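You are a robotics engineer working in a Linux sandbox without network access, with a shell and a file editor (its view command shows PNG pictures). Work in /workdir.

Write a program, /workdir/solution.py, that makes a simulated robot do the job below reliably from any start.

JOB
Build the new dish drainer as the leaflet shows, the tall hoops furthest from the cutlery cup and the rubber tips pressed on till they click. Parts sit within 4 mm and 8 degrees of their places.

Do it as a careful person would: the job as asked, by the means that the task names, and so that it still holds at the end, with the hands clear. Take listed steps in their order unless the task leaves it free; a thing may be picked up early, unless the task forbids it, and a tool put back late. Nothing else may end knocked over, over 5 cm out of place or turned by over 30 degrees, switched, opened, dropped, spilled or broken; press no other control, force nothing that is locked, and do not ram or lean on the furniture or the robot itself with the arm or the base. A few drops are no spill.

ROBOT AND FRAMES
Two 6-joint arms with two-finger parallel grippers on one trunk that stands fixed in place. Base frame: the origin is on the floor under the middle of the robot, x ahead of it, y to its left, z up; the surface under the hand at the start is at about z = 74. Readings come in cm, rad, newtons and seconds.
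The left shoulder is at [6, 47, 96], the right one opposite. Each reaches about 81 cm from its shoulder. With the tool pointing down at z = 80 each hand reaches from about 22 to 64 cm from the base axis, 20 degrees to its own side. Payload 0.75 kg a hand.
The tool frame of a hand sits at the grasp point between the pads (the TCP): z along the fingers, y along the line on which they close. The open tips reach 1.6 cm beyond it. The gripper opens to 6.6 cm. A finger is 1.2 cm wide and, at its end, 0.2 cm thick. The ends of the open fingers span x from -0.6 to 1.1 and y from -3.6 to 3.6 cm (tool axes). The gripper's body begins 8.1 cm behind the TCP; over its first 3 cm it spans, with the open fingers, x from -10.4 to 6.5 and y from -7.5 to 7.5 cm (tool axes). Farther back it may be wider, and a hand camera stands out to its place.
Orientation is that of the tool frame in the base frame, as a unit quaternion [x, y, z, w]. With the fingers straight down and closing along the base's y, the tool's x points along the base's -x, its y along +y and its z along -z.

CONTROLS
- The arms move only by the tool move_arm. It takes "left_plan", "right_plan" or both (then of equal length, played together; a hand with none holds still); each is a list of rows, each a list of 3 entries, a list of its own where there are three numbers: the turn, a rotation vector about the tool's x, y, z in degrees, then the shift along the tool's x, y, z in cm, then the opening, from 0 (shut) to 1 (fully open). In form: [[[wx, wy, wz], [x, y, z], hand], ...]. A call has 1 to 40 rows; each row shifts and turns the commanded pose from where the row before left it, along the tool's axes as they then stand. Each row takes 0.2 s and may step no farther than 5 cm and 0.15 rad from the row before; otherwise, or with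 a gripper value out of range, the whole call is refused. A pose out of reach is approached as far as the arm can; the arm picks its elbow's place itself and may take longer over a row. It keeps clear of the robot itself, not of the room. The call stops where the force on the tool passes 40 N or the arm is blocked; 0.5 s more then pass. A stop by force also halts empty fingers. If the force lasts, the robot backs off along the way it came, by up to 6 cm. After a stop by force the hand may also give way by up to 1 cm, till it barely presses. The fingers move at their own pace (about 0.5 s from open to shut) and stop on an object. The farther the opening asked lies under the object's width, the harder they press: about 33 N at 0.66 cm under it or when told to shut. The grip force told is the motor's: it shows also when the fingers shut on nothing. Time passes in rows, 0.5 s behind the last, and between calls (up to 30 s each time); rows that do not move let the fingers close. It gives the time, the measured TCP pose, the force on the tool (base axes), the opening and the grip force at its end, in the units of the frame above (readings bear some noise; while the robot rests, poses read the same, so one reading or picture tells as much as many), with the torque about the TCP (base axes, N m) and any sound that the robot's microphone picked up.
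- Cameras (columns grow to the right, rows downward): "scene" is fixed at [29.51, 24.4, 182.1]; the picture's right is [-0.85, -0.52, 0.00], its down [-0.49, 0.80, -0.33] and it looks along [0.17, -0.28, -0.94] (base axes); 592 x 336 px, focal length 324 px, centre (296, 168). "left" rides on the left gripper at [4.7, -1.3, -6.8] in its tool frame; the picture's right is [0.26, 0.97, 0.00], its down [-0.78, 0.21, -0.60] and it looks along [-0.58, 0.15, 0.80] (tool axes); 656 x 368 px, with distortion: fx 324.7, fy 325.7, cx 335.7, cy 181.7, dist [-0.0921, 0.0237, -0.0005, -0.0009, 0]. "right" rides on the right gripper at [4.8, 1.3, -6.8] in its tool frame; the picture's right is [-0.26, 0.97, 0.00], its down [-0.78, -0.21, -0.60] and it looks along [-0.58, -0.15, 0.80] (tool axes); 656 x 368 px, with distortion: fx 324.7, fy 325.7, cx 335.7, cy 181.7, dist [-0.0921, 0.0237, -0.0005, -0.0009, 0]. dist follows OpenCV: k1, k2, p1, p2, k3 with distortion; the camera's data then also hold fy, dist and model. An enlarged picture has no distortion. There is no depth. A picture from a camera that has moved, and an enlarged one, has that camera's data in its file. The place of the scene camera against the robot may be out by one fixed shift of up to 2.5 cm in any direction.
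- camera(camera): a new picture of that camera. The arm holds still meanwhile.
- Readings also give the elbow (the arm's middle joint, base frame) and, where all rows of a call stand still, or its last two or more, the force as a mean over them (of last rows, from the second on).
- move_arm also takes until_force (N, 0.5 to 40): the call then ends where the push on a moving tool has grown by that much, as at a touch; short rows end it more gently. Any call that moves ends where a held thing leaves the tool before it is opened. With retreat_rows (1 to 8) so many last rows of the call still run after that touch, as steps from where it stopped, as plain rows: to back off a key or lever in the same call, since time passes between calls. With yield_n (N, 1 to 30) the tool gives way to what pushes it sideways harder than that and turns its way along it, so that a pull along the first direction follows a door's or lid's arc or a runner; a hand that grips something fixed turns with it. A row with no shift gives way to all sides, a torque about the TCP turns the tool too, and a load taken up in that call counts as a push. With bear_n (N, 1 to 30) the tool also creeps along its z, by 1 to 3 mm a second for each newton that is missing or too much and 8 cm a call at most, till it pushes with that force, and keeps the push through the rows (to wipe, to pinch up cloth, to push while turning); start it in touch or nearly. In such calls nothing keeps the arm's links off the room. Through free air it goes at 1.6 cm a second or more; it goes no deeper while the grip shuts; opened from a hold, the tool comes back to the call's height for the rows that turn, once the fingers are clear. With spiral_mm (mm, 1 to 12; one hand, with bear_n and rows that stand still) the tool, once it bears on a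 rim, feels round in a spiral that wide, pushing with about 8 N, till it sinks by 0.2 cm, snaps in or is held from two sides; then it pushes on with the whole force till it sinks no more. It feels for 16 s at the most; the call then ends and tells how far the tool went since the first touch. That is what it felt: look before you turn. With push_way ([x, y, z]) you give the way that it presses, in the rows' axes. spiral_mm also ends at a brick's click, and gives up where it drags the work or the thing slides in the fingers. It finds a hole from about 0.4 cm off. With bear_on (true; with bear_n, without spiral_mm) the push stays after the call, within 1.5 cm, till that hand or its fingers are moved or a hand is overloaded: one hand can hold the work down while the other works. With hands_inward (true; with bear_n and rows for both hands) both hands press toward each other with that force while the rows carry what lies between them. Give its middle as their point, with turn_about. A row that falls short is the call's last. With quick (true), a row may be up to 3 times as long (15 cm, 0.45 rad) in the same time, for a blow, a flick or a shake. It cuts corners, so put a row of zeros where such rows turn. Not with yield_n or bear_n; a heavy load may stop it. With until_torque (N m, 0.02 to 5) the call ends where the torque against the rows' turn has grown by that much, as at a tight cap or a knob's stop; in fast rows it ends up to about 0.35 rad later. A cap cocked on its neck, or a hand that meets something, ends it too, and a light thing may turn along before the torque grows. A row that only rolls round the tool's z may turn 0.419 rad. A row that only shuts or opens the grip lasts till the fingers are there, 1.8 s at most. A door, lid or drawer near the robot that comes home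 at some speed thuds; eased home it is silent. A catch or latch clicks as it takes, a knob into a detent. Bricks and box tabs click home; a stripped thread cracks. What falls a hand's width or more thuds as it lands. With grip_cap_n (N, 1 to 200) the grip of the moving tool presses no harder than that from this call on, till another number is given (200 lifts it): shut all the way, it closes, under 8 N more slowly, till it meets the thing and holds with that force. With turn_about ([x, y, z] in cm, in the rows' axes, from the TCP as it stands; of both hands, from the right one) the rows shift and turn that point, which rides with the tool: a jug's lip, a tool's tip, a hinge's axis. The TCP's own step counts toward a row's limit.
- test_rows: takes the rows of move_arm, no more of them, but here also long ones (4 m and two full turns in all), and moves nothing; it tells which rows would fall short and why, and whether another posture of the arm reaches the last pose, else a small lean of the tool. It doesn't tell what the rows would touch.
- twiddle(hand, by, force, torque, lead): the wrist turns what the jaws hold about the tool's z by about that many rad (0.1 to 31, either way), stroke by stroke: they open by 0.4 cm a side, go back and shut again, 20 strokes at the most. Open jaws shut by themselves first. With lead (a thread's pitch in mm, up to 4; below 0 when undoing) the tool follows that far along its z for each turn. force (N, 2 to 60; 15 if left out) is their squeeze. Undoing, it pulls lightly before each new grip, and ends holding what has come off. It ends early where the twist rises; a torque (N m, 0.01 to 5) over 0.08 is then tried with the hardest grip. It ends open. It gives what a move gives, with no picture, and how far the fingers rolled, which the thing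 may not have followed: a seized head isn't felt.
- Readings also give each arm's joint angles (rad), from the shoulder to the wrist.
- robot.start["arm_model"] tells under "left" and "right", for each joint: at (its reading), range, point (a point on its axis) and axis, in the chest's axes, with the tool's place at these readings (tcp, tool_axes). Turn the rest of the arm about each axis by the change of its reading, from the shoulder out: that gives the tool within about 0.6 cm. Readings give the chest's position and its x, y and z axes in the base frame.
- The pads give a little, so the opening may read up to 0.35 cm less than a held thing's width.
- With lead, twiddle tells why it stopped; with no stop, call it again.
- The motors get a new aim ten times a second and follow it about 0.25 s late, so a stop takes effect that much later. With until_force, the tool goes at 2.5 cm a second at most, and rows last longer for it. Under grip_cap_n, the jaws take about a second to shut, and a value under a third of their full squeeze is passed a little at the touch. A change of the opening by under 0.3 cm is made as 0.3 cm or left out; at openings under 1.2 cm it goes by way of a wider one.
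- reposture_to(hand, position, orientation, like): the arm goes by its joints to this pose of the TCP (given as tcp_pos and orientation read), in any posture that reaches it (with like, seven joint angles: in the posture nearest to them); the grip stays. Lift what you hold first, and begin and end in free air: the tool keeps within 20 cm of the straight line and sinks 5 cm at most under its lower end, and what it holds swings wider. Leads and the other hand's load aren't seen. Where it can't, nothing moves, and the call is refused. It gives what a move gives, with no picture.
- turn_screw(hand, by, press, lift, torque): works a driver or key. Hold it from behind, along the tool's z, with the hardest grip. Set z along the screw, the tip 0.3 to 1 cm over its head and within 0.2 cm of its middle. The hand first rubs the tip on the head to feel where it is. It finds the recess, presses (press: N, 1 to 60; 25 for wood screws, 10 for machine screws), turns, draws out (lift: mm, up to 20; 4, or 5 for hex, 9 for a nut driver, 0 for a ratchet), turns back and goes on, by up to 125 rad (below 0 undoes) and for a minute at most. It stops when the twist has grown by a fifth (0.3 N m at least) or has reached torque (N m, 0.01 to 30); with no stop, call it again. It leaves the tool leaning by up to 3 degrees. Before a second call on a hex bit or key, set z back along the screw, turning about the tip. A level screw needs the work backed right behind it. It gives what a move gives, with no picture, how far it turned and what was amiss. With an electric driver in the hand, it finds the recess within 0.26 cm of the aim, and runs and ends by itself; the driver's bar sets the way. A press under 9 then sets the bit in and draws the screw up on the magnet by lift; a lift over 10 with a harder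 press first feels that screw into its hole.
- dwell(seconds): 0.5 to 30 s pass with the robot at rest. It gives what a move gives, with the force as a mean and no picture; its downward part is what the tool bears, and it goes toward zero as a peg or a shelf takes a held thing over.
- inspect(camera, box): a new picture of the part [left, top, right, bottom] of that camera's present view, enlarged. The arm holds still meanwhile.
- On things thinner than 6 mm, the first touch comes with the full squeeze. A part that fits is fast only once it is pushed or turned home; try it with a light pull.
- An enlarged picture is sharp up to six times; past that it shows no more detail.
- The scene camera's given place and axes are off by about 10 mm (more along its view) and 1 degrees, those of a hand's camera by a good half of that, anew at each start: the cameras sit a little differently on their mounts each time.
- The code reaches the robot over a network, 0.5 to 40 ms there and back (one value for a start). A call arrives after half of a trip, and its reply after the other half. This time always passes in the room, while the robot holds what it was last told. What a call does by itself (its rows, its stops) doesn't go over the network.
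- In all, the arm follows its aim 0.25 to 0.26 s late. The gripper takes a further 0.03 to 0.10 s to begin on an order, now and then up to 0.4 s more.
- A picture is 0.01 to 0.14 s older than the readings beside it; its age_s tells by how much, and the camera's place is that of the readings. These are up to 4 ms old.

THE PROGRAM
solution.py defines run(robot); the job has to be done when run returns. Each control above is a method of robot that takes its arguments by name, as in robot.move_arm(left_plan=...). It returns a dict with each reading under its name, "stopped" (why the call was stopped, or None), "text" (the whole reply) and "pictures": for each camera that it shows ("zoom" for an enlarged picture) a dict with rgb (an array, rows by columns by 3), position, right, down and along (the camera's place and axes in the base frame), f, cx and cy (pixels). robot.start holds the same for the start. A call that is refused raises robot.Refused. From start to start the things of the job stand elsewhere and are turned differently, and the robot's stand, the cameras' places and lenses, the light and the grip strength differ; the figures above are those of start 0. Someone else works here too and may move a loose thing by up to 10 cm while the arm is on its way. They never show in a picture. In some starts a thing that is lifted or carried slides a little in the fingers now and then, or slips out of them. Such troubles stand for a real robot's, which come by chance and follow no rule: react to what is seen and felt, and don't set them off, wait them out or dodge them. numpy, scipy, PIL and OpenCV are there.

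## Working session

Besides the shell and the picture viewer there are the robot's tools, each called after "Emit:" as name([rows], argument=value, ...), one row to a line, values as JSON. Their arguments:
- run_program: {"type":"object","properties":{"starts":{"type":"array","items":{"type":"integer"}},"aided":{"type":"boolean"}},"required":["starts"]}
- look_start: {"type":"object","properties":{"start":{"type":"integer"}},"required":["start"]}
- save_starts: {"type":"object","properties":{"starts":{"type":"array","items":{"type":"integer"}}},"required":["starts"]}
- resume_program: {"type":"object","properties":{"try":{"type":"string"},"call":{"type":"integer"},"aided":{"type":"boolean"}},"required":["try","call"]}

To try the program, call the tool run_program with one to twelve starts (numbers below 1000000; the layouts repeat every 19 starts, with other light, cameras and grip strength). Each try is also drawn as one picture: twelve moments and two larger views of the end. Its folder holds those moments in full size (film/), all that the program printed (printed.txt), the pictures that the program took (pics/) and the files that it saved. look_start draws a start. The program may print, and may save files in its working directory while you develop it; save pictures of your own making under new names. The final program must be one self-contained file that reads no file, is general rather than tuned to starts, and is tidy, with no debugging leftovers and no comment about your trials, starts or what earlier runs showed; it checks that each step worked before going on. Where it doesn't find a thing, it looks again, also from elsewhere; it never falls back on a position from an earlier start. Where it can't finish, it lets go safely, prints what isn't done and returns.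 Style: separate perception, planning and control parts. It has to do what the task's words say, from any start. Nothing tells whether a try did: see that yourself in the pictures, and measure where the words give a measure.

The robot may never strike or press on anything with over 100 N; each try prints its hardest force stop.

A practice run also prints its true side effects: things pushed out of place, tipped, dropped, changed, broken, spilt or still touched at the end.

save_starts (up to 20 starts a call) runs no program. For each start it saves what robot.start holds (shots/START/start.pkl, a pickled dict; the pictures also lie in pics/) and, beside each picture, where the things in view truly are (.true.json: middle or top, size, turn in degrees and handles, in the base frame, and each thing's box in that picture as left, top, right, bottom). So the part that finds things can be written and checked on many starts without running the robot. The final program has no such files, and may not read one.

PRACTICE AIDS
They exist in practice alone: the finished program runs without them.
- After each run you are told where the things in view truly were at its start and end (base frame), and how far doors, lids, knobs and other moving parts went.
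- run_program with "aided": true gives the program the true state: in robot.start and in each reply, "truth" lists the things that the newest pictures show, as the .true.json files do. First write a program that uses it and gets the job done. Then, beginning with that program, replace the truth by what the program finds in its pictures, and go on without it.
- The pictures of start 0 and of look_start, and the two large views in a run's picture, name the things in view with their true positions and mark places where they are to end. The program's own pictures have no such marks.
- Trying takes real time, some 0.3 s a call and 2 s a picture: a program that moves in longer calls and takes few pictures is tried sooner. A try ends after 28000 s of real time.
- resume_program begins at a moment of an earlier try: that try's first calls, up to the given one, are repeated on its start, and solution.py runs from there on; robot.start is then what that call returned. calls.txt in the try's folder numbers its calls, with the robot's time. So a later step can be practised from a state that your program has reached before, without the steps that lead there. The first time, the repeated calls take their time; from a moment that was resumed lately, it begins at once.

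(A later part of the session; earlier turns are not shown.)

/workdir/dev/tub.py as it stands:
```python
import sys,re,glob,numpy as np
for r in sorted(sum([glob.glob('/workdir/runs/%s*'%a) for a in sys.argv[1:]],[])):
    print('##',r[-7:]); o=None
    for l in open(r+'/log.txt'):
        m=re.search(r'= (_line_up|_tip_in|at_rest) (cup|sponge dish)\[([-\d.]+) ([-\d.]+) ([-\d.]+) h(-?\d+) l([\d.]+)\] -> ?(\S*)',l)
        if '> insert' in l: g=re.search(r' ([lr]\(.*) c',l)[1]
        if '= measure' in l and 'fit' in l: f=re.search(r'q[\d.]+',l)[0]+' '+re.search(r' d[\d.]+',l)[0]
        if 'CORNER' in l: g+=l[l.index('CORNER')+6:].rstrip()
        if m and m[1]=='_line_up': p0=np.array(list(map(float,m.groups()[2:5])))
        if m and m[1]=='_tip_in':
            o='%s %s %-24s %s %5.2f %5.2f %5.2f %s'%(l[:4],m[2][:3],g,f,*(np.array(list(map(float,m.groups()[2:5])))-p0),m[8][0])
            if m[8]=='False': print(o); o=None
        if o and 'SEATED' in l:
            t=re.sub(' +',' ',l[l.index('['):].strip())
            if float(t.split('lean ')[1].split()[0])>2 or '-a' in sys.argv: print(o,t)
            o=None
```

```bash
cd /workdir; python3 lg.py 033 | grep -v "^ *$\|cali" | cut -c1-220 | head -150; python3 dev/tub.py 033 | cut -c1-220 | head -60
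```

```text
## 033_start48
16 sponge dish: pickR inseR 0.07 0.17/1.0 pickR inseR 0.05 0.12/0.2 pickR inseR 0.03 0.10/0.6 pickR inseR 0.08 0.03/0.2 pickR inseR 0.06 0.12/0.0 pickR (glance q0.54 021) inseR 0.08 0.11/0.2 pickR inseR 0.04 0.34/1.8
17 cup: pickR inseR 0.05 0.16/0.2 pickR inseR 0.09 0.20/0.3 pickR inseR 0.06 0.09/0.3 pickR inseR 0.03 0.13/0.5
 632 1091  END real 495 cpu 59 mb 384
## 033_start49
16 sponge dish: pickR inseR 0.08 b4 b7 0.68/8.8
    @162 PRINT The sponge dish does not sit right.
    pickR inseR 0.07 0.69/8.9
    @215 PRINT The sponge dish does not sit right.
    pickR inseR 0.10 0.29/1.3 pickR inseR 0.09 0.27/0.2 pickR inseR 0.08 b4 b7
    @361 PRINT Looking again, as the sponge dish did not go in.
    reco inseR 0.05 b4 b7
    @383 PRINT Looking again, as the sponge dish did not go in.
    reco inseR 0.06 0.20/1.4 pickR inseR 0.45 b4 b7
    @469 PRINT Looking again, as the sponge dish did not go in.
    reco handL handR inseR 0.08 b4 b7 0.06/0.5 pickR inseR 0.05 0.13/0.3 pickR inseR 0.09 0.02/1.5 pickR inseR 0.07 0.81/2.4
    @678 PRINT The sponge dish does not sit right.
    pickR (glance q0.65 045) inseR 0.08 b4 b7
    @725 PRINT Looking again, as the sponge dish did not go in.
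    reco inseR 0.08 0.90/2.7
    @763 PRINT The sponge dish does not sit right.
    pickR inseR 0.03 b4 b7
    @809 PRINT Looking again, as the sponge dish did not go in.
    reco inseR 0.04 0.07/0.5
17 cup: pickR inseR 0.09 0.16/0.4 pickR inseR 0.02 0.12/0.9 pickR inseR 0.04 0.13/0.4 pickR inseR 0.06 0.14/0.2
1031 1782  END real 816 cpu 84 mb 372
## 033_start50
16 sponge dish: pickR inseR 0.05 0.22/0.9 pickR inseR 0.08 0.13/0.8 pickR (glance q0.57 010) inseR 0.07 0.15/0.2 pickR (glance q0.52 015) inseR 0.07 1.09/2.2
    @302 PRINT The sponge dish does not sit right.
    pickR (glance q0.57 020) inseR 0.11 0.14/0.3 pickR inseR 0.07 1.03/0.9
    @406 PRINT The sponge dish does not sit right.
    pickR (glance q0.64 029) inseR 0.05 0.11/0.9 pickR inseR 0.03 0.11/1.0 pickR inseR 0.05 0.05/0.5
17 cup: pickR inseR 0.03 0.11/0.4 pickR inseR 0.04 0.19/0.4 pickR inseR 0.06 0.22/0.3 pickR inseR 0.08 0.22/0.3
 745 1358  END real 592 cpu 67 mb 383
## 033_start53
16 sponge dish: pickR inseR 0.08 b4 b7
    @172 PRINT Looking again, as the sponge dish did not go in.
    reco inseR 0.09 0.11/0.1 pickR inseR 0.03 b4 b7 0.64/1.9
    @259 PRINT The sponge dish does not sit right.
    pickR inseR 0.06 0.65/6.2
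    @317 PRINT The sponge dish does not sit right.
    pickR (glance q0.64 018) inseR 0.11 0.60/5.1
    @378 PRINT The sponge dish does not sit right.
    pickR inseR 0.05 0.20/0.9 pickR inseR 0.11 0.72/6.7
    @476 PRINT The sponge dish does not sit right.
    pickR inseR 0.07 0.21/0.4 pickR inseR 0.02 0.17/1.2 pickR inseR (q0.54 041) 0.04 b4 b7
    @593 PRINT Looking again, as the sponge dish did not go in.
    reco inseR 0.07 0.22/0.2 pickR inseR 0.10 0.29/0.7 pickR inseR 0.07 0.11/0.7
17 cup: pickR inseR 0.03 0.15/2.0 pickR inseR (q0.53 060) 0.07 0.17/0.6 pickR inseR 0.07 0.18/0.5 pickR inseR 0.03 0.18/0.3
 893 1597  END real 716 cpu 76 mb 384
## start48
## start49
 155 spo r(3.3,-1.2,2.4 p30 l0 [-1  1] q0.67  d0.047 -0.42  0.60 -1.33 T [-0.15 0.3 0.59] lean 8.8 turn -0.4
 206 spo r(3.3,-1.1,2.5 p24 l0 [-1  1] q0.67  d0.070 -0.36  0.88 -1.03 T [-0.01 0.55 0.42] lean 8.9 turn 0.1
 360 spo r(3.2,-1.1,2.5 p30 l0 [-1  1] q0.85  d0.069 -0.40  0.62 -0.96 F
 382 spo r(3.3,-1.1,2.7 p29 l1 [-1  1] q0.77  d0.062 -0.38  0.72 -0.70 F
 468 spo r(-1.9,2.7,2.5 p20 l0 [-1  1] q0.85  d0.064 -0.64  0.28 -1.57 F
 666 spo r(3.3,-1.1,2.6 p30 l0 [-1  1] q0.88  d0.059 -0.10  0.40 -1.41 T [0.41 0.04 0.7 ] lean 2.4 turn 0.2
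 724 spo r(3.3,-1.2,2.5 p30 l0 [-1  1] q0.78  d0.064 -0.28  0.88 -0.80 F
 754 spo r(3.3,-1.0,2.6 p30 l0 [-1  1] q0.85  d0.059 -0.18  0.72 -1.07 T [0.35 0.46 0.69] lean 2.7 turn -0.5
 808 spo r(3.1,-1.1,2.4 p30 l0 [-1  1] q0.89  d0.049 -0.18  0.66 -1.31 F
## start50
 292 spo r(-1.8,2.8,2.6 p10 l0 [-1  1] q0.72  d0.049 -0.31  0.67 -1.12 T [0.2 0.73 0.79] lean 2.2 turn 0.1
## start53
 171 spo r(3.3,0.1,2.5 p15 l0 [-1  1] q0.93  d0.057  0.05  0.35 -1.16 F
 307 spo r(3.3,-1.2,2.4 p30 l0 [-1  1] q0.73  d0.062 -0.11  0.33 -1.41 T [ 0.37 -0.03 0.53] lean 6.2 turn -0.5
 367 spo r(3.4,0.2,2.4 p14 l0 [-1  1] q0.83  d0.067 -0.08  0.39 -1.35 T [-0.02 -0.02 0.6 ] lean 5.1 turn -1.2
 467 spo r(3.2,-1.3,2.4 p29 l0 [-1  1] q0.80  d0.069 -0.08  0.43 -1.46 T [ 0.54 -0.01 0.48] lean 6.7 turn -1.3
 592 spo r(3.2,-1.2,2.4 p30 l0 [-1  1] q0.54  d0.053 -0.23  0.66 -0.75 F
```

```bash
cd /workdir; wc -l src/*; cat src/76_handler.py
```

```text
    34 src/00_head.py
    98 src/10_geometry.py
    81 src/15_body.py
    78 src/20_kit.py
    41 src/25_robot_shape.py
    90 src/30_kinematics.py
   127 src/40_view.py
   200 src/42_calib.py
   170 src/44_fit.py
   124 src/46_search.py
   153 src/50_world.py
    66 src/52_sights.py
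   137 src/54_grasps.py
   140 src/56_plan.py
   134 src/70_arm.py
    56 src/72_mover.py
   202 src/74_inspector.py
   214 src/76_handler.py
   210 src/90_job.py
  2355 total
# ======================================================================================
# Control: handling parts
# ======================================================================================
TCP = np.zeros((1, 3))


def cornered(corner, tilt, aside):
    """Tilts a box down toward this corner of its bottom and shifts it that way, by so much along both of its sides."""
    way = np.sign(corner) * (1, 1, 0)
    return pose(rotation(tilt * cross(Z, way)), corner + aside * way) @ pose(None, -corner)


class Handler:
    """Picks parts up, passes them from hand to hand, sets them down and puts them in their seats."""

    def __init__(self, world, mover, inspector):
        self.world, self.mover, self.inspector = world, mover, inspector

    def _grip(self, arm, part, grasp):
        """Goes in from the stand-off and shuts the jaws on the part."""
        tool = part.pose @ grasp.frame
        arm.glide(backed(tool, STAND_OFF * 0.65), 5)
        arm.settle(backed(tool, STAND_OFF * 0.6), TCP, 0.1)
        arm.glide(tool, 3)
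        if np.linalg.norm(arm.miss(tool, TCP)) > 0.7 or arm.settle(tool, TCP, 0.12, tries=3) > 0.3:
            raise Trouble(f"the fingers did not get round the {part.kind.name}")
        if not max(grasp.width - 0.55, 0.08) < arm.grip() < grasp.width + 0.35:
            arm.set_jaws(grasp.opening)
            raise Trouble(f"the fingers did not close on the {part.kind.name}")

    def _let_go(self, part, seat=None):
        arm, opening = part.holder, part.grasp.opening
        part.pass_to(None, seat=seat)
        arm.bear(arm.q, 0)
        arm.set_jaws(opening)
        arm.glide(backed(arm.tool, STAND_OFF), 4)
        self.mover.withdraw(arm)

    def _approach(self, arm, part, grasp):
        """Takes the open hand to the stand-off before a part."""
        tool = part.pose @ grasp.frame
        ready = backed(tool, STAND_OFF)
        self.mover.withdraw(arm)
        arm.set_jaws(grasp.opening)
        self.mover.bring(arm, Space(self.world, arm, others=[]).way_out(ready, Z, grasp.opening), [ready, tool])
        arm.glide(ready, 8)

    def pick(self, part, hold):
        arm, grasp = hold.arm, hold.grasp
        part.pose = hold.frame
        self._approach(arm, part, grasp)
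        if not self.inspector.glance(arm, part):
            self.inspector.at_rest(arm, part)
            self._approach(arm, part, grasp)
        self._grip(arm, part, grasp)
        part.pass_to(arm, grasp)
        arm.glide(shifted(arm.tool, 2.5 * Z), 4)
        self.mover.withdraw(arm)

    def hand_over(self, part, hold):
        giver, taker, grasp = part.holder, hold.arm, hold.grasp
        self.mover.bring(giver, hold.frame @ inverse(part.relative))
        self.inspector.in_hand(part)
        if hands_apart(part.grasp.moved(inverse(part.relative)), grasp, giver.hand) < 0.3:
            raise Trouble(f"the {part.kind.name} has slid in the fingers")
        tool = part.pose @ grasp.frame
        taker.set_jaws(grasp.opening)
        self.mover.bring(taker, Space(self.world, taker).way_out(tool, -tool[:3, 2], grasp.opening, STAND_OFF))
        self._grip(taker, part, grasp)
        opening = part.grasp.opening
        part.pass_to(taker, grasp)
        giver.set_jaws(opening)
        giver.glide(Space(self.world, giver).way_out(giver.tool, -giver.tool[:3, 2], opening, STAND_OFF), 5)

    def _over(self, part, frame, height):
        """The tool pose that holds the part so high over this pose."""
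        return shifted(frame, height * Z) @ inverse(part.relative)

    def _stops(self, part, frame):
        """Tool poses on the way down to this pose of the part, and on the way off without it."""
        there = self._over(part, frame, 0)
        return [shifted(backed(there, back), rise * Z) for back in (0, STAND_OFF) for rise in (0, 6, 12)]

    def _bring_over(self, part, frame, height):
        arm, low = part.holder, self._over(part, frame, height)
        self.mover.bring(arm, Space(self.world, arm, others=[]).way_out(low, Z, arm.opening), self._stops(part, frame))

    def _check_in_hand(self, part, frame):
        """Measures how the part sits in the fingers, and gives up the way to frame if that has changed much."""
        before = part.relative
        self.inspector.in_hand(part)
        if np.linalg.norm(apply(before, part.body.marks) - apply(part.relative, part.body.marks), axis=1).max() > 1.2:
            raise Trouble(f"the {part.kind.name} has slid in the fingers")
        self.mover.make_room(part.holder, self._stops(part, frame))

    def set_down(self, part, hold):
        arm = part.holder
        self._bring_over(part, hold.frame, 3)
        self._check_in_hand(part, hold.frame)
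        arm.glide(self._over(part, hold.frame, 0.6), 5)
        arm.glide(self._over(part, hold.frame, -0.1), 2)
        part.pose = hold.frame
        self._let_go(part)
        self.inspector.at_rest(self.world.other(arm), part)

    def put_away(self, part):
        """Lays a part, just as it is held, on the table in front of the deck."""
        corners = apply(part.pose, part.body.corners)
        foot = np.r_[corners[:, :2].mean(axis=0), min(corners[:, 2].min(), part.holder.tool[2, 3] - 2)]
        frame = shifted(part.pose, apply(self.world.deck, [8 * SIDE[part.holder.hand], -15.5, 0.2]) - foot)
        self._bring_over(part, frame, 3)
        part.holder.glide(self._over(part, frame, 0), 3)
        self._let_go(part)

    def draw_deck(self, hold, distance):
        """Takes the deck by its ledge and draws it so far toward the robot. It turns a little as it comes."""
        world, arm, ledge = self.world, hold.arm, Part(self.world, LEDGE, hold.frame)
        self._approach(arm, ledge, hold.grasp)
        self._grip(arm, ledge, hold.grasp)
        start, way = arm.tool, -world.deck[:3, 1]
        q = arm.chain.reach(shifted(start, distance * way))
        for force in range(0, 22, 3):
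            arm.bear(q, force, way)
            if (arm.tool - start)[:3, 3] @ way > distance - 0.5:
                break
        arm.bear(arm.q, 0)
        shift = (arm.tool - start)[:3, 3] * (1, 1, 0)
        world.deck = shifted(world.deck @ LEDGE_PLACE, shift) @ pose(rot_z(-0.035 * shift @ way)) @ inverse(LEDGE_PLACE)
        arm.set_jaws(hold.grasp.opening)
        arm.glide(backed(arm.tool, STAND_OFF), 4)
        self.inspector.deck(arm)

    def _goal(self, part, seat):
        """The seat's pose, turned as the part is."""
        return min(self.world.seat_pose(seat) @ turns(part.kind), key=lambda frame: gap(frame, part.pose)[1])

    def _offset(self, part, goal):
        """How far the part's feet are beside their places, and how high over them."""
        offsets = apply(part.pose, part.body.feet) - apply(goal, part.body.feet)
        return np.linalg.norm(offsets[:, :2], axis=1).max(), offsets[:, 2].mean()

    def _line_up(self, part, goal):
        """Comes down in short steps till the part is just over its seat and in line with it."""
        arm, depth = part.holder, part.kind.depth
        for tolerance in (0.07, 0.09, 0.12, 0.15):
            arm.glide(self._over(part, goal, depth + 1.5), 5)
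            for height in (1.1, 0.8, 0.55, 0.35):
                arm.follow([arm.chain.reach(self._over(part, goal, depth + height))], 0.15, learn=0.6)
            if self._offset(part, goal)[0] < tolerance:
                break
        return self._offset(part, goal)[0]

    def _sink(self, part, goal, height, enough):
        """Lowers a part toward this height. If it is held up above enough, it is pressed straight down so that its seat
        can guide it. Tells whether it got that low."""
        arm = part.holder
        arm.glide(self._over(part, goal, height), 3)
        for force in (4, 7):
            if (reached := self._offset(part, goal)[1]) > enough:
                arm.bear(arm.chain.reach(self._over(part, goal, reached)), force)
        return self._offset(part, goal)[1] < enough

    def _lower(self, part, goal):
        """Lowers a part into its seat as far as it goes freely. Tells whether that is far enough."""
        self._line_up(part, goal)
        start, depth = self._offset(part, goal)[1], part.kind.depth
        stages = [(start - 0.9, start - 0.7)] + [(height, height + 0.8) for height in np.arange(depth - 2.0, 0.5, -2.2)]
        return all(self._sink(part, goal, *stage) for stage in stages) and (
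            self._sink(part, goal, -0.35, 0.45) or self._offset(part, goal)[1] < 0.9)

    def _tip_in(self, part, goal):
        """Brings a tub in by a firmly held corner, moves that into the corner of the frame, and rights the tub there."""
        arm, dip, space = part.holder, part.kind.depth - 0.6, Space(self.world, part.holder, others=[], loaded=False)

        def rating(corner):
            q = arm.chain.reach(self._over(part, goal @ cornered(corner, 0.06, 0.1), dip))
            way = unit(apply(goal, corner) - goal[:3, 3])
            firmness = way @ (0.3 * (arm.tool - part.pose)[:3, 3] + 0.2 * unit(arm.tool[:3, 3] - arm.chain.shoulder))
            return min(space.clearance(q, arm.opening), 10 * arm.chain.room(q), 0.6) + firmness

        corner = max(part.body.feet, key=rating)
        self._line_up(part, goal @ cornered(corner, 0.06, -0.3))
        for tilt, aside, height in [(0.06, -0.3, dip), (0.06, 0.3, dip), (0, 0.25, dip - 0.1)]:
            arm.glide(self._over(part, goal @ cornered(corner, tilt, aside), height), 2)
        return self._sink(part, goal @ cornered(corner, 0, 0.1), -0.35, 0.45)

    def _press(self, part, goal):
        """Presses a tip harder and harder till it clicks or slides aside. Tells whether it clicked."""
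        arm, snaps = part.holder, part.holder.snaps
        self._line_up(part, goal)
        arm.glide(self._over(part, goal, 0.5), 3)
        q = arm.chain.reach(self._over(part, goal, 0))
        for force in (6, 10, 14, 18, 22) if self._offset(part, goal)[1] < 1.3 else ():
            if arm.snaps == snaps and self._offset(part, goal)[0] < 0.35:
                arm.bear(q, force)
        return arm.snaps > snaps

    def insert(self, part, seat, hold):
        arm, observer, height = part.holder, self.world.other(part.holder), part.kind.depth + 2
        self._bring_over(part, hold.frame, height)
        if seat.base:
            self.inspector.at_rest(observer, seat.base.part)
        elif self.inspector.deck(observer) > 1.0:
            raise Trouble("the deck has been moved")
        arm.glide(self._over(part, self._goal(part, seat), height + 3), 8)
        self._check_in_hand(part, self._goal(part, seat))
        goal = self._goal(part, seat)
        put_in = self._press if part.kind is TIP else self._tip_in if part.body.hollow else self._lower
        if not put_in(part, shifted(goal, 0.12 * (part.mishaps > 1) * rot_z(2.4 * part.mishaps) @ X)):
            arm.glide(self._over(part, goal, height), 4)
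            raise Trouble(f"the {part.kind.name} did not go in")
        part.pose, seat.part = goal, part
        self._let_go(part, seat)
        self.inspector.at_rest(observer, part)
```

```bash
cd /workdir; cat src/90_job.py; cat dev/s_tub.py; cat dev/tub.py
```

```text
# ======================================================================================
# The job
# ======================================================================================
class Job:
    """Fills the seats one by one, and puts right what goes wrong on the way."""

    PATIENCE = 14

    def __init__(self, robot):
        self.world = World({hand: Arm(robot, hand) for hand in HANDS})
        self.mover = Mover(self.world)
        self.inspector = Inspector(self.world, self.mover)
        self.handler = Handler(self.world, self.mover, self.inspector)
        self.seats = leaflet_steps()

    def missing(self):
        wanted = collections.Counter(seat.kind for seat in self.seats)
        return wanted - collections.Counter(part.kind for part in self.world.parts)

    def free_arms(self):
        return [arm for arm in self.world.arms.values() if not self.world.held_by(arm)]

    def nearest_arm(self, place):
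        return min(self.free_arms(), key=lambda arm: np.linalg.norm(arm.chain.shoulder - place))

    def look_over(self, middle, reach, kinds, upright):
        """Takes the missing parts of these kinds that are within reach of middle into the world."""
        world = self.world
        arms = [self.nearest_arm(np.r_[middle, world.table])] if abs(middle[1]) > 12 else self.free_arms()
        search = self.inspector.seek(arms, np.r_[middle - reach, world.table], np.r_[middle + reach, world.table + 14])
        for kind in kinds if search else []:
            if count := self.missing()[kind]:
                world.parts += [Part(world, kind, frame) for frame in search.find(kind, count, world.things(), upright)]

    def survey(self, hint=None):
        """Finds all missing parts: on their trays, round the hinted place, or anywhere on the table."""
        world = self.world
        for wider in (0, 4, 8):
            for place, kinds in TRAYS:
                if sum(self.missing()[kind] for kind in kinds) > (hint is not None and not wider):
                    self.look_over(apply(world.leaflet, [*place, 0])[:2], np.array([20, 17]) + wider, kinds, True)
            if self.missing() and hint is not None:
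                self.look_over(hint[:2], np.array([13, 13]) + wider, self.missing(), False)
        for place in itertools.product((0, -25, 25, -48, 48), (-8, 12)):
            if self.missing():
                self.look_over(apply(world.leaflet, [*place, 0])[:2], np.array([17, 17]), self.missing(), False)
        if self.missing():
            raise Trouble("not found: " + ", ".join(kind.name for kind in self.missing()))
        world.surveyed = True

    def find_anew(self, part):
        """Searches for a lost part. If no hand had it, its neighbours may have been moved as well."""
        world, hint = self.world, apply(part.pose, part.body.middle)
        gone = [other for other in world.parts if other is part or other.carrier is part
                or not (part.holder or part.placed or other.holder or other.placed)]
        world.parts, world.surveyed = [other for other in world.parts if other not in gone], False
        for seat in self.seats:
            seat.part = None if seat.part in gone else seat.part
        self.take_stock(hint)

    def take_stock(self, hint=None):
        self.clear_hands()
        self.inspector.deck(self.nearest_arm(self.world.deck[:3, 3]))
        self.survey(hint)

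    def clear_hands(self):
        for arm in self.world.arms.values():
            if not self.world.held_by(arm) and arm.jaws == 0:
                arm.set_jaws(arm.opening + 1.25)
            self.mover.withdraw(arm)

    def recover(self, part, lost):
        """After a mishap with this part: gets the hands clear and finds out where the part is."""
        part.mishaps += 1
        if part.holder:
            part.holder.feel()
            if part.holder.emptied:
                return self.find_anew(part)
            if lost and not self.inspector.near_hand(part):
                self.handler.put_away(part)
        if lost and not part.holder:
            return self.find_anew(part)
        self.clear_hands()
        if not part.holder:
            self.inspector.at_rest(self.nearest_arm(part.pose[:3, 3]), part)

    def seated(self, seat):
        """Whether the seat's part sits as it should."""
        part = seat.part
        if part.kind is TIP or seat.base and not seat.base.part:
            return True
        error = inverse(self.world.seat_pose(seat)) @ part.pose
        turn = abs(wrapped(heading(error), np.pi)) if part.kind.turns == 2 else 0
        steepest = 0.05 if part.body.hollow else min(0.39 / part.body.middle[2], 0.115)
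        return np.hypot(*error[:2, 3]) < 0.55 and abs(error[2, 3]) < 0.34 and turn < 0.1 and lean(error) < steepest

    def choose(self, seat):
        """The part to go on with, and the best plan for it. A part in a hand comes first, then a stray one."""
        world, best = self.world, NO_PLAN
        loose = sorted((part for part in world.parts if part.kind is seat.kind and not part.placed), key=lambda part: part.pose[0, 3])
        strays = [part for part in loose if lean(part.pose) > 0.25 or abs(apply(inverse(world.deck), part.pose[:3, 3])[0]) < 18]
        candidates = [part for part in loose if part.holder] or strays or loose
        chosen = min(candidates, key=lambda part: part.mishaps)
        for part in candidates:
            plan = Planner(world, part, world.seat_pose(seat)).plan(best.cost - 0.3)
            if plan.cost < best.cost - 0.3:
                best, chosen = plan, part
        return chosen, best

    def advance(self, seat, part, plan):
        """Does the next step toward filling a seat."""
        if not plan.way:
            if part.holder:
                self.handler.put_away(part)
            raise Trouble(f"no way was found to bring the {part.kind.name} to its place")
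        if not part.holder:
            self.handler.pick(part, plan.first)
        elif plan.way == "pass":
            self.handler.hand_over(part, plan.second)
        elif plan.way == "rest":
            self.handler.set_down(part, plan.second)
        else:
            self.handler.insert(part, seat, plan.second)

    def attempt(self, action, part=None):
        """Does something, with this part or with none, and recovers if it goes wrong."""
        for _ in range(4):
            try:
                return action()
            except Trouble as trouble:
                print(f"Looking again, as {trouble}.")
                lost = isinstance(trouble, Lost) and trouble.part in self.world.parts
                part = trouble.part if lost else part
                action = functools.partial(self.recover, part, lost) if part in self.world.parts else self.take_stock
        raise Trouble("one mishap followed another")

    def empty_seat(self):
        """The first seat that is still to be filled. A part that sits badly counts as loose again."""
        for seat in self.seats:
            if seat.part and not self.seated(seat):
                print(f"The {seat.kind.name} does not sit right.")
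                seat.part.pass_to(None)
                seat.part.mishaps += 1
                seat.part = None
        held = [part.kind for part in self.world.parts if part.holder]
        empty = [seat for seat in self.seats if not seat.part and (not seat.base or seat.base.part)]
        return next((seat for seat in empty if seat.kind in held or not held), None)

    def draw_near(self):
        """Draws the deck nearer if the dish's seat is too far for the right hand, but never far from its first place."""
        world, arm = self.world, self.world.arms["right"]
        beyond = np.linalg.norm((apply(world.deck, [*DISH_SEAT, 0]) - arm.chain.shoulder)[:2]) - 65.5
        allowed = 3.5 - gap(world.deck, world.leaflet)[0]
        if beyond > 0 and allowed > 1 and len(self.free_arms()) == 2:
            self.handler.draw_deck(hold_on_deck(world, arm), min(beyond + 2, allowed))

    def build(self):
        steps = collections.Counter()
        while seat := self.empty_seat():
            steps[seat] += 1
            if steps[seat] > self.PATIENCE:
                raise Trouble(f"the {seat.kind.name} would not go in")
            if self.missing():
                self.attempt(self.survey)
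            if seat.kind is DISH:
                self.attempt(self.draw_near)
            part, plan = self.choose(seat)
            self.attempt(functools.partial(self.advance, seat, part, plan), part)

    def check(self):
        """Looks at all parts once more, and tells whether they sit as they should."""
        for part in self.inspector.overview([seat.part for seat in self.seats]):
            self.inspector.at_rest(self.nearest_arm(part.pose[:3, 3]), part)
        return not self.empty_seat()

    def complete(self):
        for _ in range(4):
            self.build()
            if self.attempt(self.check):
                return
        raise Trouble("not all parts stay in their places")

    def park(self):
        for arm in self.world.arms.values():
            self.mover.park(arm)

    def leave(self):
        """Puts down what the hands hold, and takes them out of the way."""
        for arm in self.world.arms.values():
            with contextlib.suppress(Trouble):
                if part := self.world.held_by(arm):
                    self.handler.put_away(part)
            with contextlib.suppress(Trouble):
                self.mover.park(arm)

    def run(self):
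        try:
            self.park()
            self.inspector.calibrate()
            self.complete()
            print("The drainer is built.")
        except Trouble as trouble:
            undone = collections.Counter(seat.kind.name for seat in self.seats if not seat.part)
            print(f"Gave up: {trouble}. Not put in:", ", ".join(f"{name} ({count})" for name, count in undone.items()))
        finally:
            self.leave()


def run(robot):
    Job(robot).run()
def _script(job):
    w=job.world; job.park(); job.inspector.calibrate(); job.survey()
    for seat in job.seats[:16]:
        p=Part(w,seat.kind,w.seat_pose(seat)); w.parts.append(p); p.pass_to(None,seat=seat); seat.part=p
    every=job.seats
    try:
        for k in [16]*7+[17]*4:
            seat=every[k]; job.seats=every[:k+1]
            if seat.part: seat.part.pass_to(None); seat.part.mishaps=0; seat.part=None
            job.build()
    except Trouble as e: print('gave up',e)
    job.leave()
CFG['script']=_script
import sys,re,glob,numpy as np
for r in sorted(sum([glob.glob('/workdir/runs/%s*'%a) for a in sys.argv[1:]],[])):
    print('##',r[-7:]); o=None
    for l in open(r+'/log.txt'):
        m=re.search(r'= (_line_up|_tip_in|at_rest) (cup|sponge dish)\[([-\d.]+) ([-\d.]+) ([-\d.]+) h(-?\d+) l([\d.]+)\] -> ?(\S*)',l)
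        if '> insert' in l: g=re.search(r' ([lr]\(.*) c',l)[1]
        if '= measure' in l and 'fit' in l: f=re.search(r'q[\d.]+',l)[0]+' '+re.search(r' d[\d.]+',l)[0]
        if 'CORNER' in l: g+=l[l.index('CORNER')+6:].rstrip()
        if m and m[1]=='_line_up': p0=np.array(list(map(float,m.groups()[2:5])))
        if m and m[1]=='_tip_in':
            o='%s %s %-24s %s %5.2f %5.2f %5.2f %s'%(l[:4],m[2][:3],g,f,*(np.array(list(map(float,m.groups()[2:5])))-p0),m[8][0])
            if m[8]=='False': print(o); o=None
        if o and 'SEATED' in l:
            t=re.sub(' +',' ',l[l.index('['):].strip())
            if float(t.split('lean ')[1].split()[0])>2 or '-a' in sys.argv: print(o,t)
            o=None
```

```bash
cd /workdir; cat src/70_arm.py; cat src/20_kit.py
```

```text
# ======================================================================================
# Control: one arm
# ======================================================================================
class Arm:
    """Drives one arm by its joints, making up for their sag and friction."""

    SAG = np.array([0, 0.015, 0.010, 0.011, 0.007, 0])
    FRICTION = np.array([0.0045, 0.001, 0.0072, 0.0028, 0.0016, 0.0055])
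    LOADED_FRICTION = np.array([0, 0.0095, 0, 0, 0, 0])
    STIFFNESS = 100 * np.array([120, 225, 200, 45, 70, 10])

    def __init__(self, robot, hand):
        self.robot, self.hand = robot, hand
        self.chain = Chain(hand, robot.start)
        self.camera = HandCamera(robot, hand, self.chain)
        self.read(robot.start)
        self.trim, self.way = np.zeros(6), np.zeros(6)
        self.aim, self.jaws, self.in_step = self.q, 1.0, False
        self.gripped, self.snaps = 0.0, 0

    def read(self, reply):
        self.reply = reply
        self.q = joint_reading(reply, self.hand, self.chain)
        self.opening = reply[self.hand + "_opening"]

    @property
    def tool(self):
        return self.chain.tool(self.q)

    @property
    def emptied(self):
        """Whether what the jaws had gripped has gone."""
        return self.opening < 0.4 * self.gripped

    def shape(self, q=None, opening=None):
        return arm_things(self.hand, self.chain, self.q if q is None else q, self.opening if opening is None else opening)

    def _aim_for(self, q):
        """The command that brings the joints to q, each coming the way it last went."""
        load = self.chain.load(q)
        return q - self.SAG * load + self.way * (self.FRICTION + self.LOADED_FRICTION * abs(load)) + self.trim

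    def _rows(self, aim, pace):
        """Rows that take the command to these joint angles."""
        count = 1
        while True:
            poses = [self.chain.forward(self.aim + (aim - self.aim) * k / count) for k in range(count + 1)]
            steps = [inverse(a) @ b for a, b in zip(poses, poses[1:])]
            worst = max(np.max(np.divide(gap(np.eye(4), step), (4.8, 0.145))) for step in steps) / pace
            if worst <= 1:
                self.aim = aim
                return [[np.degrees(rotation_vector(step[:3, :3])).tolist(), step[:3, 3].tolist(), self.jaws]
                        for step in steps]
            count = max(count + 1, int(count * worst))

    def _still(self, count):
        return [[[0, 0, 0], [0, 0, 0], self.jaws]] * count

    def _play(self, rows):
        for first in range(0, len(rows), 40):
            self.read(self.robot.move_arm(**{self.hand + "_plan": rows[first:first + 40]}))
            self.snaps += any(line.startswith("heard") and ("snap" in line or "click" in line)
                              for line in self.reply["text"].splitlines())
            if self.reply["stopped"] or "out of reach" in self.reply["text"]:
                self.way[:], self.aim, self.in_step = 0, self.q, False
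                raise Trouble(f"the {self.hand} arm stopped: {self.reply['stopped'] or 'out of reach'}")
            if self.emptied:
                raise Trouble(f"the {self.hand} hand has lost what it held")

    def synchronise(self):
        """Makes the robot's command the same as the one kept here. Needs free air."""
        self.trim[:] = 0
        self.aim = self._aim_for(self.q)
        tool = self.chain.forward(self.aim)
        try:
            self.read(self.robot.reposture_to(hand=self.hand, position=tool[:3, 3].tolist(),
                                              orientation=Rotation.from_matrix(tool[:3, :3]).as_quat().tolist(),
                                              like=np.insert(self.aim, 2, 0).tolist()))
            self.in_step = True
        except self.robot.Refused:
            self.aim = self.q

    def follow(self, path, pace=1.0, pause=0, learn=0.0):
        """Goes through these joint readings, with pause rows of rest at each."""
        rows, last = [], self.q
        for q in path:
            self.way = np.clip((q - last) / 0.0015, -1, 1)
            rows += self._rows(self._aim_for(q), pace) + self._still(pause)
            last = q
        self._play(rows)
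        self.trim = np.clip(self.trim + learn * (last - self.q), -0.02, 0.02)

    def glide(self, tool, speed=6.0):
        """Goes to this pose along a straight line."""
        start = self.tool
        count = int(max(np.divide(gap(start, tool), (1.0, 0.08)))) + 1
        path = self.chain.reach(np.array([between(start, tool, (k + 1) / count) for k in range(count)]))
        if self.chain.room(path).min() < min(self.chain.room(self.q) - 0.02, -0.12) or abs(np.diff([self.q, *path], axis=0)).max() > 1:
            raise Trouble(f"the {self.hand} arm cannot go straight there")
        self.follow(path, speed / 24)

    def miss(self, tool, points):
        """By how much these points of the tool would have to move for it to be at this pose."""
        return apply(tool, points) - apply(self.tool, points)

    def settle(self, tool, points, tolerance, tries=6):
        """Brings these points of the tool within tolerance of their places. Gives the miss that is left."""
        for attempt in range(tries + 1):
            miss = np.linalg.norm(self.miss(tool, points) * (1, 1, 0.4), axis=1).max()
            if miss < tolerance or attempt == tries:
                return miss
            self.follow([self.chain.reach(tool)], learn=0.5)

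    def bear(self, q, force, direction=-Z):
        """Bends the soft joints so that the tool, held up at readings q, presses in this direction with this force."""
        torques = force * direction @ self.chain.jacobian(q)[:3]
        self._play(self._rows(self._aim_for(q) + torques / self.STIFFNESS, 0.15))

    def set_jaws(self, opening):
        """Opens or shuts the jaws to this width."""
        jaws = float(np.clip(opening / FULL_OPENING, 0, 1))
        if jaws != self.jaws:
            self.jaws, self.gripped = jaws, 0.0
            self._play(self._still(1))

    def grip(self):
        """Shuts the jaws, and gives the width at which they stop."""
        self.set_jaws(0)
        self.gripped = self.opening
        return self.gripped

    def feel(self):
        """Stands still for a moment, so that the jaws follow what they hold."""
        self.read(self.robot.dwell(seconds=1.0))
# ======================================================================================
# The kit. The deck's x runs along it toward the cup; each part has its origin at its foot.
# ======================================================================================
TABLE_Z = 74.0
TRAY_FLOOR, DECK_FLOOR = 0.4, 1.4
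HOOP_PITCH, HOOP_SPAN, HANDLE_SPAN = 2.6, 9.0, 11.0
SOCKETS = np.array(
    [[-12.5 + HOOP_PITCH * i, -4.0 + s * HOOP_SPAN / 2, 2.9, 0.335, 0.7] for i in range(8) for s in (-1, 1)]
    + [[16.0 * end, s * HANDLE_SPAN / 2, 2.9, 0.335, 0.7] for end in (-1, 1) for s in (-1, 1)]
    + [[-10.98 + 7.495 * i, 8.18, 3.0, 0.75, 1.1] for i in range(3)])


def arch(span, height, corner):
    """The pieces of a wire bent into two legs and a bar."""
    side = [[span / 2, 0, 0]] + [[span / 2 - corner * (1 - np.cos(a)), 0, height - corner * (1 - np.sin(a))]
                                 for a in np.linspace(0, np.pi / 2, 5)]
    line = np.array(side + [[-x, y, z] for x, y, z in side[::-1]])
    return [("black", rod(a, b, 0.275)) for a, b in zip(line, line[1:])]


# Turns: how many turns about its upright axis leave a part alike. Depth: how far it goes into its place.
# Stands: whether it may be set down on the table.
Kind = collections.namedtuple("Kind", "name turns depth stands body")
HANDLE = Kind("handle", 2, 1.6, False,
              Body(arch(HANDLE_SPAN, 5.15, 1.0) + [("beech", rod([-4.17, 0, 5.15], [4.17, 0, 5.15], 0.8, 24))]))
TALL_HOOP = Kind("tall hoop", 2, 1.6, False, Body(arch(HOOP_SPAN, 9.5, 2.0)))
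LOW_HOOP = Kind("low hoop", 2, 1.6, False, Body(arch(HOOP_SPAN, 6.0, 2.0)))
POST = Kind("post", 24, 1.6, False, Body(
    [("beech", lathe([(0.68, 0), (0.68, 11.0)])), ("beech", lathe([(0.43, 11.0), (0.43, 12.05)]))], turned=True))
TIP = Kind("tip", 24, 1.1, True, Body([("teal", lathe([(0.93, 0), (0.93, 1.62), (0.62, 2.0)]))], turned=True))
DISH = Kind("sponge dish", 2, 0.9, True, Body([("black", tub([(6.95, 5.5, 0), (7.0, 5.6, 2.52)], 0.62))], hollow=True))
CUP = Kind("cup", 2, 1.2, True, Body([("black", tub([(10.95, 5.5, 0), (11.0, 5.6, 7.85)], 0.62))], hollow=True))
DIVIDER = Kind("divider", 2, 7.6, False, Body([("teal", np.vstack(
    [block((-x, -0.18, z), (x, 0.18, z)) for x, z in [(2.4, 0), (2.4, 7.65), (1.54, 9.62), (1.25, 9.82)]]))]))
CUP_SEAT, DISH_SEAT = (11.03, -4.5), (11.03, 6.8)
# The near wall of the cup's frame, by which the deck can be taken.
LEDGE = Kind("deck", 2, 0.0, False, Body([("deck", block((-2.8, -0.16, 0), (2.8, 0.16, 1.2)))]))
LEDGE_PLACE = pose(None, [CUP_SEAT[0], CUP_SEAT[1] - 5.71, DECK_FLOOR])


def frame_walls(seat, length, top):
    half = np.array([3.18, length / 2])
    return [("deck", block((*(seat + low), DECK_FLOOR), (*(seat + high), top)))
            for side in (-1, 1) for way in np.eye(2)
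            for low, high in [(-half * (1 - way) + side * way * (half - 0.33), half * (1 - way) + side * way * half)]]


DECK = Body([("deck", lathe([(r, DECK_FLOOR), (r, 3.0)], 12) + [u, v, 0]) for u, v, _, _, r in SOCKETS]
            + frame_walls(CUP_SEAT, 11.75, 2.6) + frame_walls(DISH_SEAT, 7.7, 2.25))
HOLES = Body([("hole", lathe([(r, z)]) + [u, v, 0]) for u, v, z, r, _ in SOCKETS])
DECK_PLATE = Body([("deck", block((-17.5, -12, 0), (17.5, 12, DECK_FLOOR)))])
LEAFLET = Body([("deck", np.vstack([block((-27, 14, 0), (27, 45, 0)), block((-27, 24, 32), (27, 45, 32))]))])

# Where the trays are looked for first: their middles against the deck, and what they should hold.
TRAYS = [((-34, -2.5), [HANDLE, TALL_HOOP, LOW_HOOP]), ((31, -2), [CUP, DISH, DIVIDER, POST, TIP])]


def holder_height(kind):
    """How much of a part's foot is hidden by what keeps it upright on its tray."""
    return 0.0 if kind.stands else 1.7


class Seat:
    """The place of one part, on the deck or on the part in another seat."""

    def __init__(self, kind, position, turn=np.pi / 2, base=None):
        self.kind, self.base, self.relative = kind, base, pose(rot_z(turn), position)
        self.part = None


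def leaflet_steps():
    """All seats, in the order in which they are filled."""
    handles = [Seat(HANDLE, [u, 0, DECK_FLOOR]) for u in SOCKETS[16:20:2, 0]]
    hoops = [Seat(TALL_HOOP if k < 4 else LOW_HOOP, [u, -4.0, DECK_FLOOR]) for k, u in enumerate(SOCKETS[:16:2, 0])]
    posts = [Seat(POST, [u, v, DECK_FLOOR]) for u, v in SOCKETS[[21, 20, 22], :2]]
    tips = [Seat(TIP, [0, 0, 11.0], base=post) for post in posts]
    dish, cup = Seat(DISH, [*DISH_SEAT, DECK_FLOOR]), Seat(CUP, [*CUP_SEAT, DECK_FLOOR])
    return [*handles, *hoops, *posts, *tips, dish, cup, Seat(DIVIDER, [0, 0, 0.3], base=cup)]
```

```bash
cd /workdir; cat dev/hook.py | cut -c1-260; cat ln.sh; grep -n "" runs/033_start49/log.txt | sed -n '/^[0-9]*: *1[2-6][0-9] /p' | cut -c1-230 | head -70
```

```text
# ---------------- development hook (never part of the final file) ----------------
import os, time, pickle, traceback, re, sys
np.set_printoptions(precision=2, suppress=True, linewidth=200)
_L = dict(depth=0, calls=0, clock=0.0, pic=0, t0=time.time(), truth={})
def LOG(*a):
    with open('log.txt', 'a') as f: print('%4d %4.0f ' % (_L['calls'], _L['clock']) + ' ' * _L['depth'], *a, file=f)
def _pz(T): return '[%.2f %.2f %.2f h%.0f l%.1f]' % (*T[:3, 3], np.degrees(heading(T)), np.degrees(lean(T)))
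def _d(o):
    if isinstance(o, Part): return o.kind.name + _pz(o.pose)
    if isinstance(o, Arm): return o.hand
    if isinstance(o, Seat): return 'seat ' + o.kind.name
    if isinstance(o, Hold):
        g = o.grasp.frame
        return '%s(%.1f,%.1f,%.1f p%d l%d c%.1f)' % (o.arm.hand[0], *apply(g, [.15, 0, .6]), np.degrees(np.arccos(np.clip(-g[2, 2], -1, 1))), np.degrees(np.arcsin(min(1, abs(g[2, 1])))), o.cost)
    if isinstance(o, Plan): return 'plan %.1f %s %s %s' % (o.cost, _d(o.first), o.way, _d(o.second)) if o.way else 'noplan'
    if isinstance(o, Fit): return 'fit q%.2f n%d v%d d%.3f step %s %s' % (o.quality, o.count, len(o.views), o.doubt, np.degrees(o.step[:3]).round(1), o.step[3:].round(2))
    if isinstance(o, (float, np.floating)): return '%.2f' % o
    if isinstance(o, (bool, np.bool_, int, str)): return str(o)
    if type(o) is tuple: return ' '.join(map(_d, o))
    return ''
class _Robot:
    def __init__(s, r): s.r = r; s.start = r.start; s.Refused = r.Refused
    def __getattr__(s, n):
        def call(**k):
            _L['calls'] += 1
            try: o = getattr(s.r, n)(**k)
            except s.Refused as e:
                LOG('REFUSED', n, str(e)[:200]); raise
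            _L['clock'] = o.get('clock', _L['clock']); _L['last'] = o
            odd = [l for l in o['text'].split('\n') if l.strip() and not re.match(r'stops so far|(left|right)_|clock|chest|Picture|picture|(left|right) joints allow', l)]
            odd = [l for l in odd if l not in _L.setdefault('plain', set())]
            if n in ('camera', 'inspect'): odd = []
            if odd or o['stopped']: LOG('!!', n, o['stopped'], ' | '.join(odd)[:260], [o.get(h + '_joint angles') for h in HANDS] if o['stopped'] or 'leant' in o['text'] else '')
            for t in o.get('truth') or []: _L['truth'].setdefault(t['name'], []).append(t)
            return o
        return call
def _draw(f):
    ims = []; k = 0
    for o in getattr(f, 'outlines', []):
        im = (255 * (o.view.rgb / 255.) ** .65).astype(np.uint8)
        for p in o.pixels:
            ok = f.matched[k] if hasattr(f, 'matched') and k < len(f.matched) else 0
            cv2.circle(im, tuple(int(round(a)) for a in p), 1, (0, 255, 0) if ok else (255, 0, 0), -1); k += 1
        ims.append(cv2.resize(im, (492, 276), interpolation=cv2.INTER_AREA))
    return ims
def _save(ims, name):
    if not ims: return ''
    os.makedirs('dbg', exist_ok=True); _L['pic'] += 1; n = '%03d_%s' % (_L['pic'], name)
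    cv2.imwrite('dbg/' + n + '.jpg', np.hstack(ims)[:, :, ::-1], [cv2.IMWRITE_JPEG_QUALITY, 80]); return n
def _wrap(cls, name, pre=True):
    f = getattr(cls, name)
    def g(self, *a, **k):
        head = ' '.join(x for x in map(_d, a) if x)
        if pre: LOG('>', name, head)
        _L['depth'] += 1; _L['fit'] = None
        try: r = f(self, *a, **k)
        except Trouble as e:
            _L['depth'] -= 1; LOG('X', name, e, _fitinfo(name, True)); raise
        _L['depth'] -= 1
        after = ' '.join(_d(x) for x in a if isinstance(x, Part))
        if isinstance(r, Fit): _L['fit'] = r
        info = _fitinfo(name, r is None and name == 'measure')
        if not pre: LOG('=', name, head if not after else after, '->', _d(r) if not isinstance(r, Fit) else '', info)
        return r
    setattr(cls, name, g)
def _fitinfo(name, bad):
    f = _L.get('fit'); _L['fit'] = None
    if f is None or name not in ('measure', 'glance'): return ''
    if bad or f.quality < CFG.get('keep', 0.5):
        pickle.dump((f.views, f.subject), open('fit_%03d.pkl' % (_L['pic'] + 1), 'wb'))
    return _d(f) + ' ' + _save(_draw(f), name)
_fi = Fit.__init__
def _fi2(s, *a, **k): _fi(s, *a, **k); _L['fit'] = s
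Fit.__init__ = _fi2
for c, names in [(Handler, 'pick hand_over set_down insert draw_deck put_away'), (Inspector, 'calibrate'), (Job, 'survey recover find_anew check')]:
    for n in names.split(): _wrap(c, n)
for c, names in [(Inspector, 'measure glance deck _deck_anew in_hand at_rest near_hand'), (Job, 'choose'), (Arm, 'settle'), (Handler, '_line_up _lower _press _tip_in'), (Mover, 'park')]:
    for n in names.split(): _wrap(c, n, False)
_lw = Handler._lower
def _lw2(s, part, goal):
    r = _lw(s, part, goal)
    if not r and CFG.get('diag'):
        try:
            told = apply(part.pose, part.body.feet) - apply(goal, part.body.feet)
            f = s.inspector._held(part)
            if f:
                seen = apply(f.pose, part.body.feet) - apply(goal, part.body.feet)
                LOG('DIAG told', told[[0, -1]].round(2).tolist(), 'seen', seen[[0, -1]].round(2).tolist(), 'lean %.1f %.1f' % (np.degrees(lean(part.pose)), np.degrees(lean(f.pose))))
            o = s.world.other(part.holder); v = o.camera.zoom(apply(goal, block(part.body.low - 1, np.r_[part.body.high[:2] + 1, 3])), o.q)
            LOG(_save([(255 * (v.rgb / 255.) ** .55).astype(np.uint8)], 'feet'))
        except Trouble as e: LOG('DIAG failed', e)
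    return r
Handler._lower = _lw2
_ti = Handler._line_up
def _ti2(s, part, goal):
    if part.body.hollow: LOG('CORNER', np.sign(goal[:2, 2]).astype(int))
    return _ti(s, part, goal)
Handler._line_up = _ti2
_ho = Sights.held_out
def _ho2(s, arm):
    r = _ho(s, arm); LOG('HELD OUT', len(r)); return r
Sights.held_out = _ho2
_se = Job.seated
def _se2(s, seat):
    if seat.base and not seat.base.part: return _se(s, seat)
    p = seat.part; g = s.world.seat_pose(seat); r = inverse(g) @ p.pose
    if getattr(p, '_shown', None) is p.relative: return _se(s, seat)
    p._shown = p.relative
    LOG('SEATED', p.kind.name, (apply(r, p.body.middle) - p.body.middle).round(2), 'lean %.1f' % np.degrees(lean(r)), 'turn %.1f' % np.degrees(wrapped(heading(r), np.pi)) if p.kind.turns == 2 else '')
    return _se(s, seat)
Job.seated = _se2
_sj = Arm.set_jaws
def _sj2(s, o):
    _sj(s, o)
    if o == 0: LOG('gripped', s.hand, s.opening)
Arm.set_jaws = _sj2
_be = Arm.bear
def _be2(s, q, f, *a):
    _be(s, q, f, *a)
    if f: LOG('bear', f, 'off', (s.tool[:3, 3] - s.chain.tool(q)[:3, 3]).round(2), 'F', s.reply[s.hand + '_contact_force'], 'turn %.1f' % np.degrees(gap(s.tool, s.chain.tool(q))[1]))
Arm.bear = _be2
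_ca = Calibration.add
def _ca2(s, v, m):
    r = _ca(s, v, m); _L.setdefault('cal', []).append(int(r)); _L['calobj'] = s; return r
Calibration.add = _ca2
_sf = Search.find
def _sf2(s, kind, most, things, upright):
    r = _sf(s, kind, most, things, upright)
    ims = []
    for v in s.views:
        im = (255 * (v.rgb / 255.) ** .65).astype(np.uint8)
        for T in r:
            for _, px in hulls(v, kind.body, T): cv2.polylines(im, [px.round().astype(np.int32)], True, (0, 255, 0))
        ims.append(cv2.resize(im, (492, 276), interpolation=cv2.INTER_AREA))
    bad = len(r) < most
    if bad and CFG.get('keepsearch'): pickle.dump((s.views, s.low, kind.name, things), open('search_%03d.pkl' % (_L['pic'] + 1), 'wb'))
    LOG('find', kind.name, len(r), 'of', most, *map(_pz, r), _save(ims, 'find') if bad or not upright else '')
    return r
Search.find = _sf2
class _Stop(BaseException): pass
class _P(pickle.Pickler):
    def persistent_id(s, o):
        if isinstance(o, _Robot): return 'robot'
        for k, v in globals().items():
            if o is v and isinstance(v, (Kind, Body)): return k
        if isinstance(o, Body):
            for k, v in globals().items():
                if isinstance(v, Kind) and v.body is o: return k + '.body'
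        if isinstance(o, type) and o.__name__ in globals() and globals()[o.__name__] is o and o.__module__ == __name__: return o.__name__
class _U(pickle.Unpickler):
    def persistent_load(s, k): return _L['robot'] if k == 'robot' else eval(k)
class pickle_:
    loads = staticmethod(pickle.loads)
    @staticmethod
    def dump(o, f): _P(f).dump(o); f.close()
_pk = pickle; pickle = pickle_
_ch = Job.choose
def _ch2(s, seat):
    k = s.seats.index(seat)
    if k >= CFG.get('stop', 99): raise _Stop()
    if k != _L.get('seat'):
        _L['seat'] = k
        if k == 0 and 'calobj' in _L:
            LOG('cal', ''.join(map(str, _L['cal'])), 'table %.2f' % s.world.table, _pz(s.world.deck), *[np.degrees(a.chain.error[:6]).round(1) for a in s.world.arms.values()])
        os.makedirs('state', exist_ok=True); pickle.dump(s, open('state/%02d_%d.pkl' % (k, _L['calls']), 'wb'))
        LOG('==== seat', k, seat.kind.name, 'real %.0f' % (time.time() - _L['t0']))
    return _ch(s, seat)
Job.choose = _ch2
_fo = Arm.follow
def _fo2(s, path, *a, **k):
    q0, t0 = s.q, s.trim.copy(); _fo(s, path, *a, **k)
    _L.setdefault('moves', []).append((s.hand, len(path), k.get('learn', 0), q0, path[-1], s.aim, s.q, s.way.copy(), t0, s.chain.load(s.q), s.chain.jacobian(s.q)))
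Arm.follow = _fo2
_print = print
def print(*a, **k):
    if 'file' in k: return _print(*a, **k)
    LOG('PRINT', *a)
    if CFG.get('print'): _print(*a)
_run = run
def run(robot):
    robot = _L['robot'] = _Robot(robot)
    try:
        if CFG.get('state'):
            job = _U(open(CFG['state'], 'rb')).load(); _L['calls'] = int(CFG['state'].split('_')[-1][:-4])
            if 'script' in CFG: CFG['script'](job)
            else: job.complete(); job.leave()
        elif 'script' in CFG: CFG['script'](Job(robot))
        else: _run(robot)
    except _Stop: pass
    except Exception:
        LOG(traceback.format_exc()); _print(traceback.format_exc()[-300:])
    pickle.dump(_L.get('moves'), open('moves.pkl', 'wb'))
    import resource; LOG('END real %.0f cpu %.0f mb %.0f' % (time.time() - _L['t0'], time.process_time(), resource.getrusage(0).ru_maxrss / 1024))
#!/bin/bash
# ln.sh run from to : log lines by call number
awk -v a=$2 -v b=$3 '$1>=a && $1<=b' /workdir/runs/$1/log.txt | grep -v "= settle" | sed 's/  */ /g' | cut -c1-${4:-180}
43: 128  255    = measure left ->  fit q0.67 n245 v4 d0.047 step [-1.5  0.3  0.7] [ 0.34 -0.02  0.17] 003_measure
44: 128  255   = in_hand sponge dish[59.76 -10.49 80.96 h-178 l1.4] ->  
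45: 129  262   = park left ->  
46: 129  262    CORNER [-1  1]
47: 149  283    = _line_up sponge dish[60.11 -10.52 77.16 h-178 l5.0] -> 0.08 
48: 154  290    bear 4 off [ 0.13  0.32 -0.01] F [9.5, 6.1, 4.8] turn 0.6
49: 155  291    bear 7 off [ 0.05  0.25 -0.07] F [-5.5, -2.2, 9.2] turn 0.4
50: 155  291   = _tip_in sponge dish[59.69 -9.92 75.83 h-178 l0.4] -> True 
51: 162  306    = measure left ->  fit q0.82 n104 v2 d0.069 step [-0.1 -0.1 -0. ] [ 0.   -0.01  0.  ] 004_measure
52: 162  306   = at_rest sponge dish[59.59 -9.79 76.05 h-178 l8.8] ->  
53: 162  306  SEATED sponge dish [-0.15  0.3   0.59] lean 8.8 turn -0.4
54: 162  306  PRINT The sponge dish does not sit right.
55: 162  306  = choose seat sponge dish -> sponge dish[59.59 -9.79 76.05 h-178 l8.8] plan 3.1 r(3.3,-1.2,2.5 p25 l0 c0.2) insert r(3.3,-1.2,2.5 p25 l0 c1.7) 
56: 162  306  > pick sponge dish[59.59 -9.79 76.05 h-178 l8.8] r(3.3,-1.2,2.5 p25 l0 c0.2)
57: 164  312   = park left ->  
58: 167  314   = glance sponge dish[59.63 -9.87 75.97 h-178 l8.6] -> True fit q0.92 n48 v1 d0.118 step [-0.3  0.2  0.4] [ 0.08 -0.07  0.02] 005_glance
59: 169  316   = settle 0.10 -> 0.03 
```

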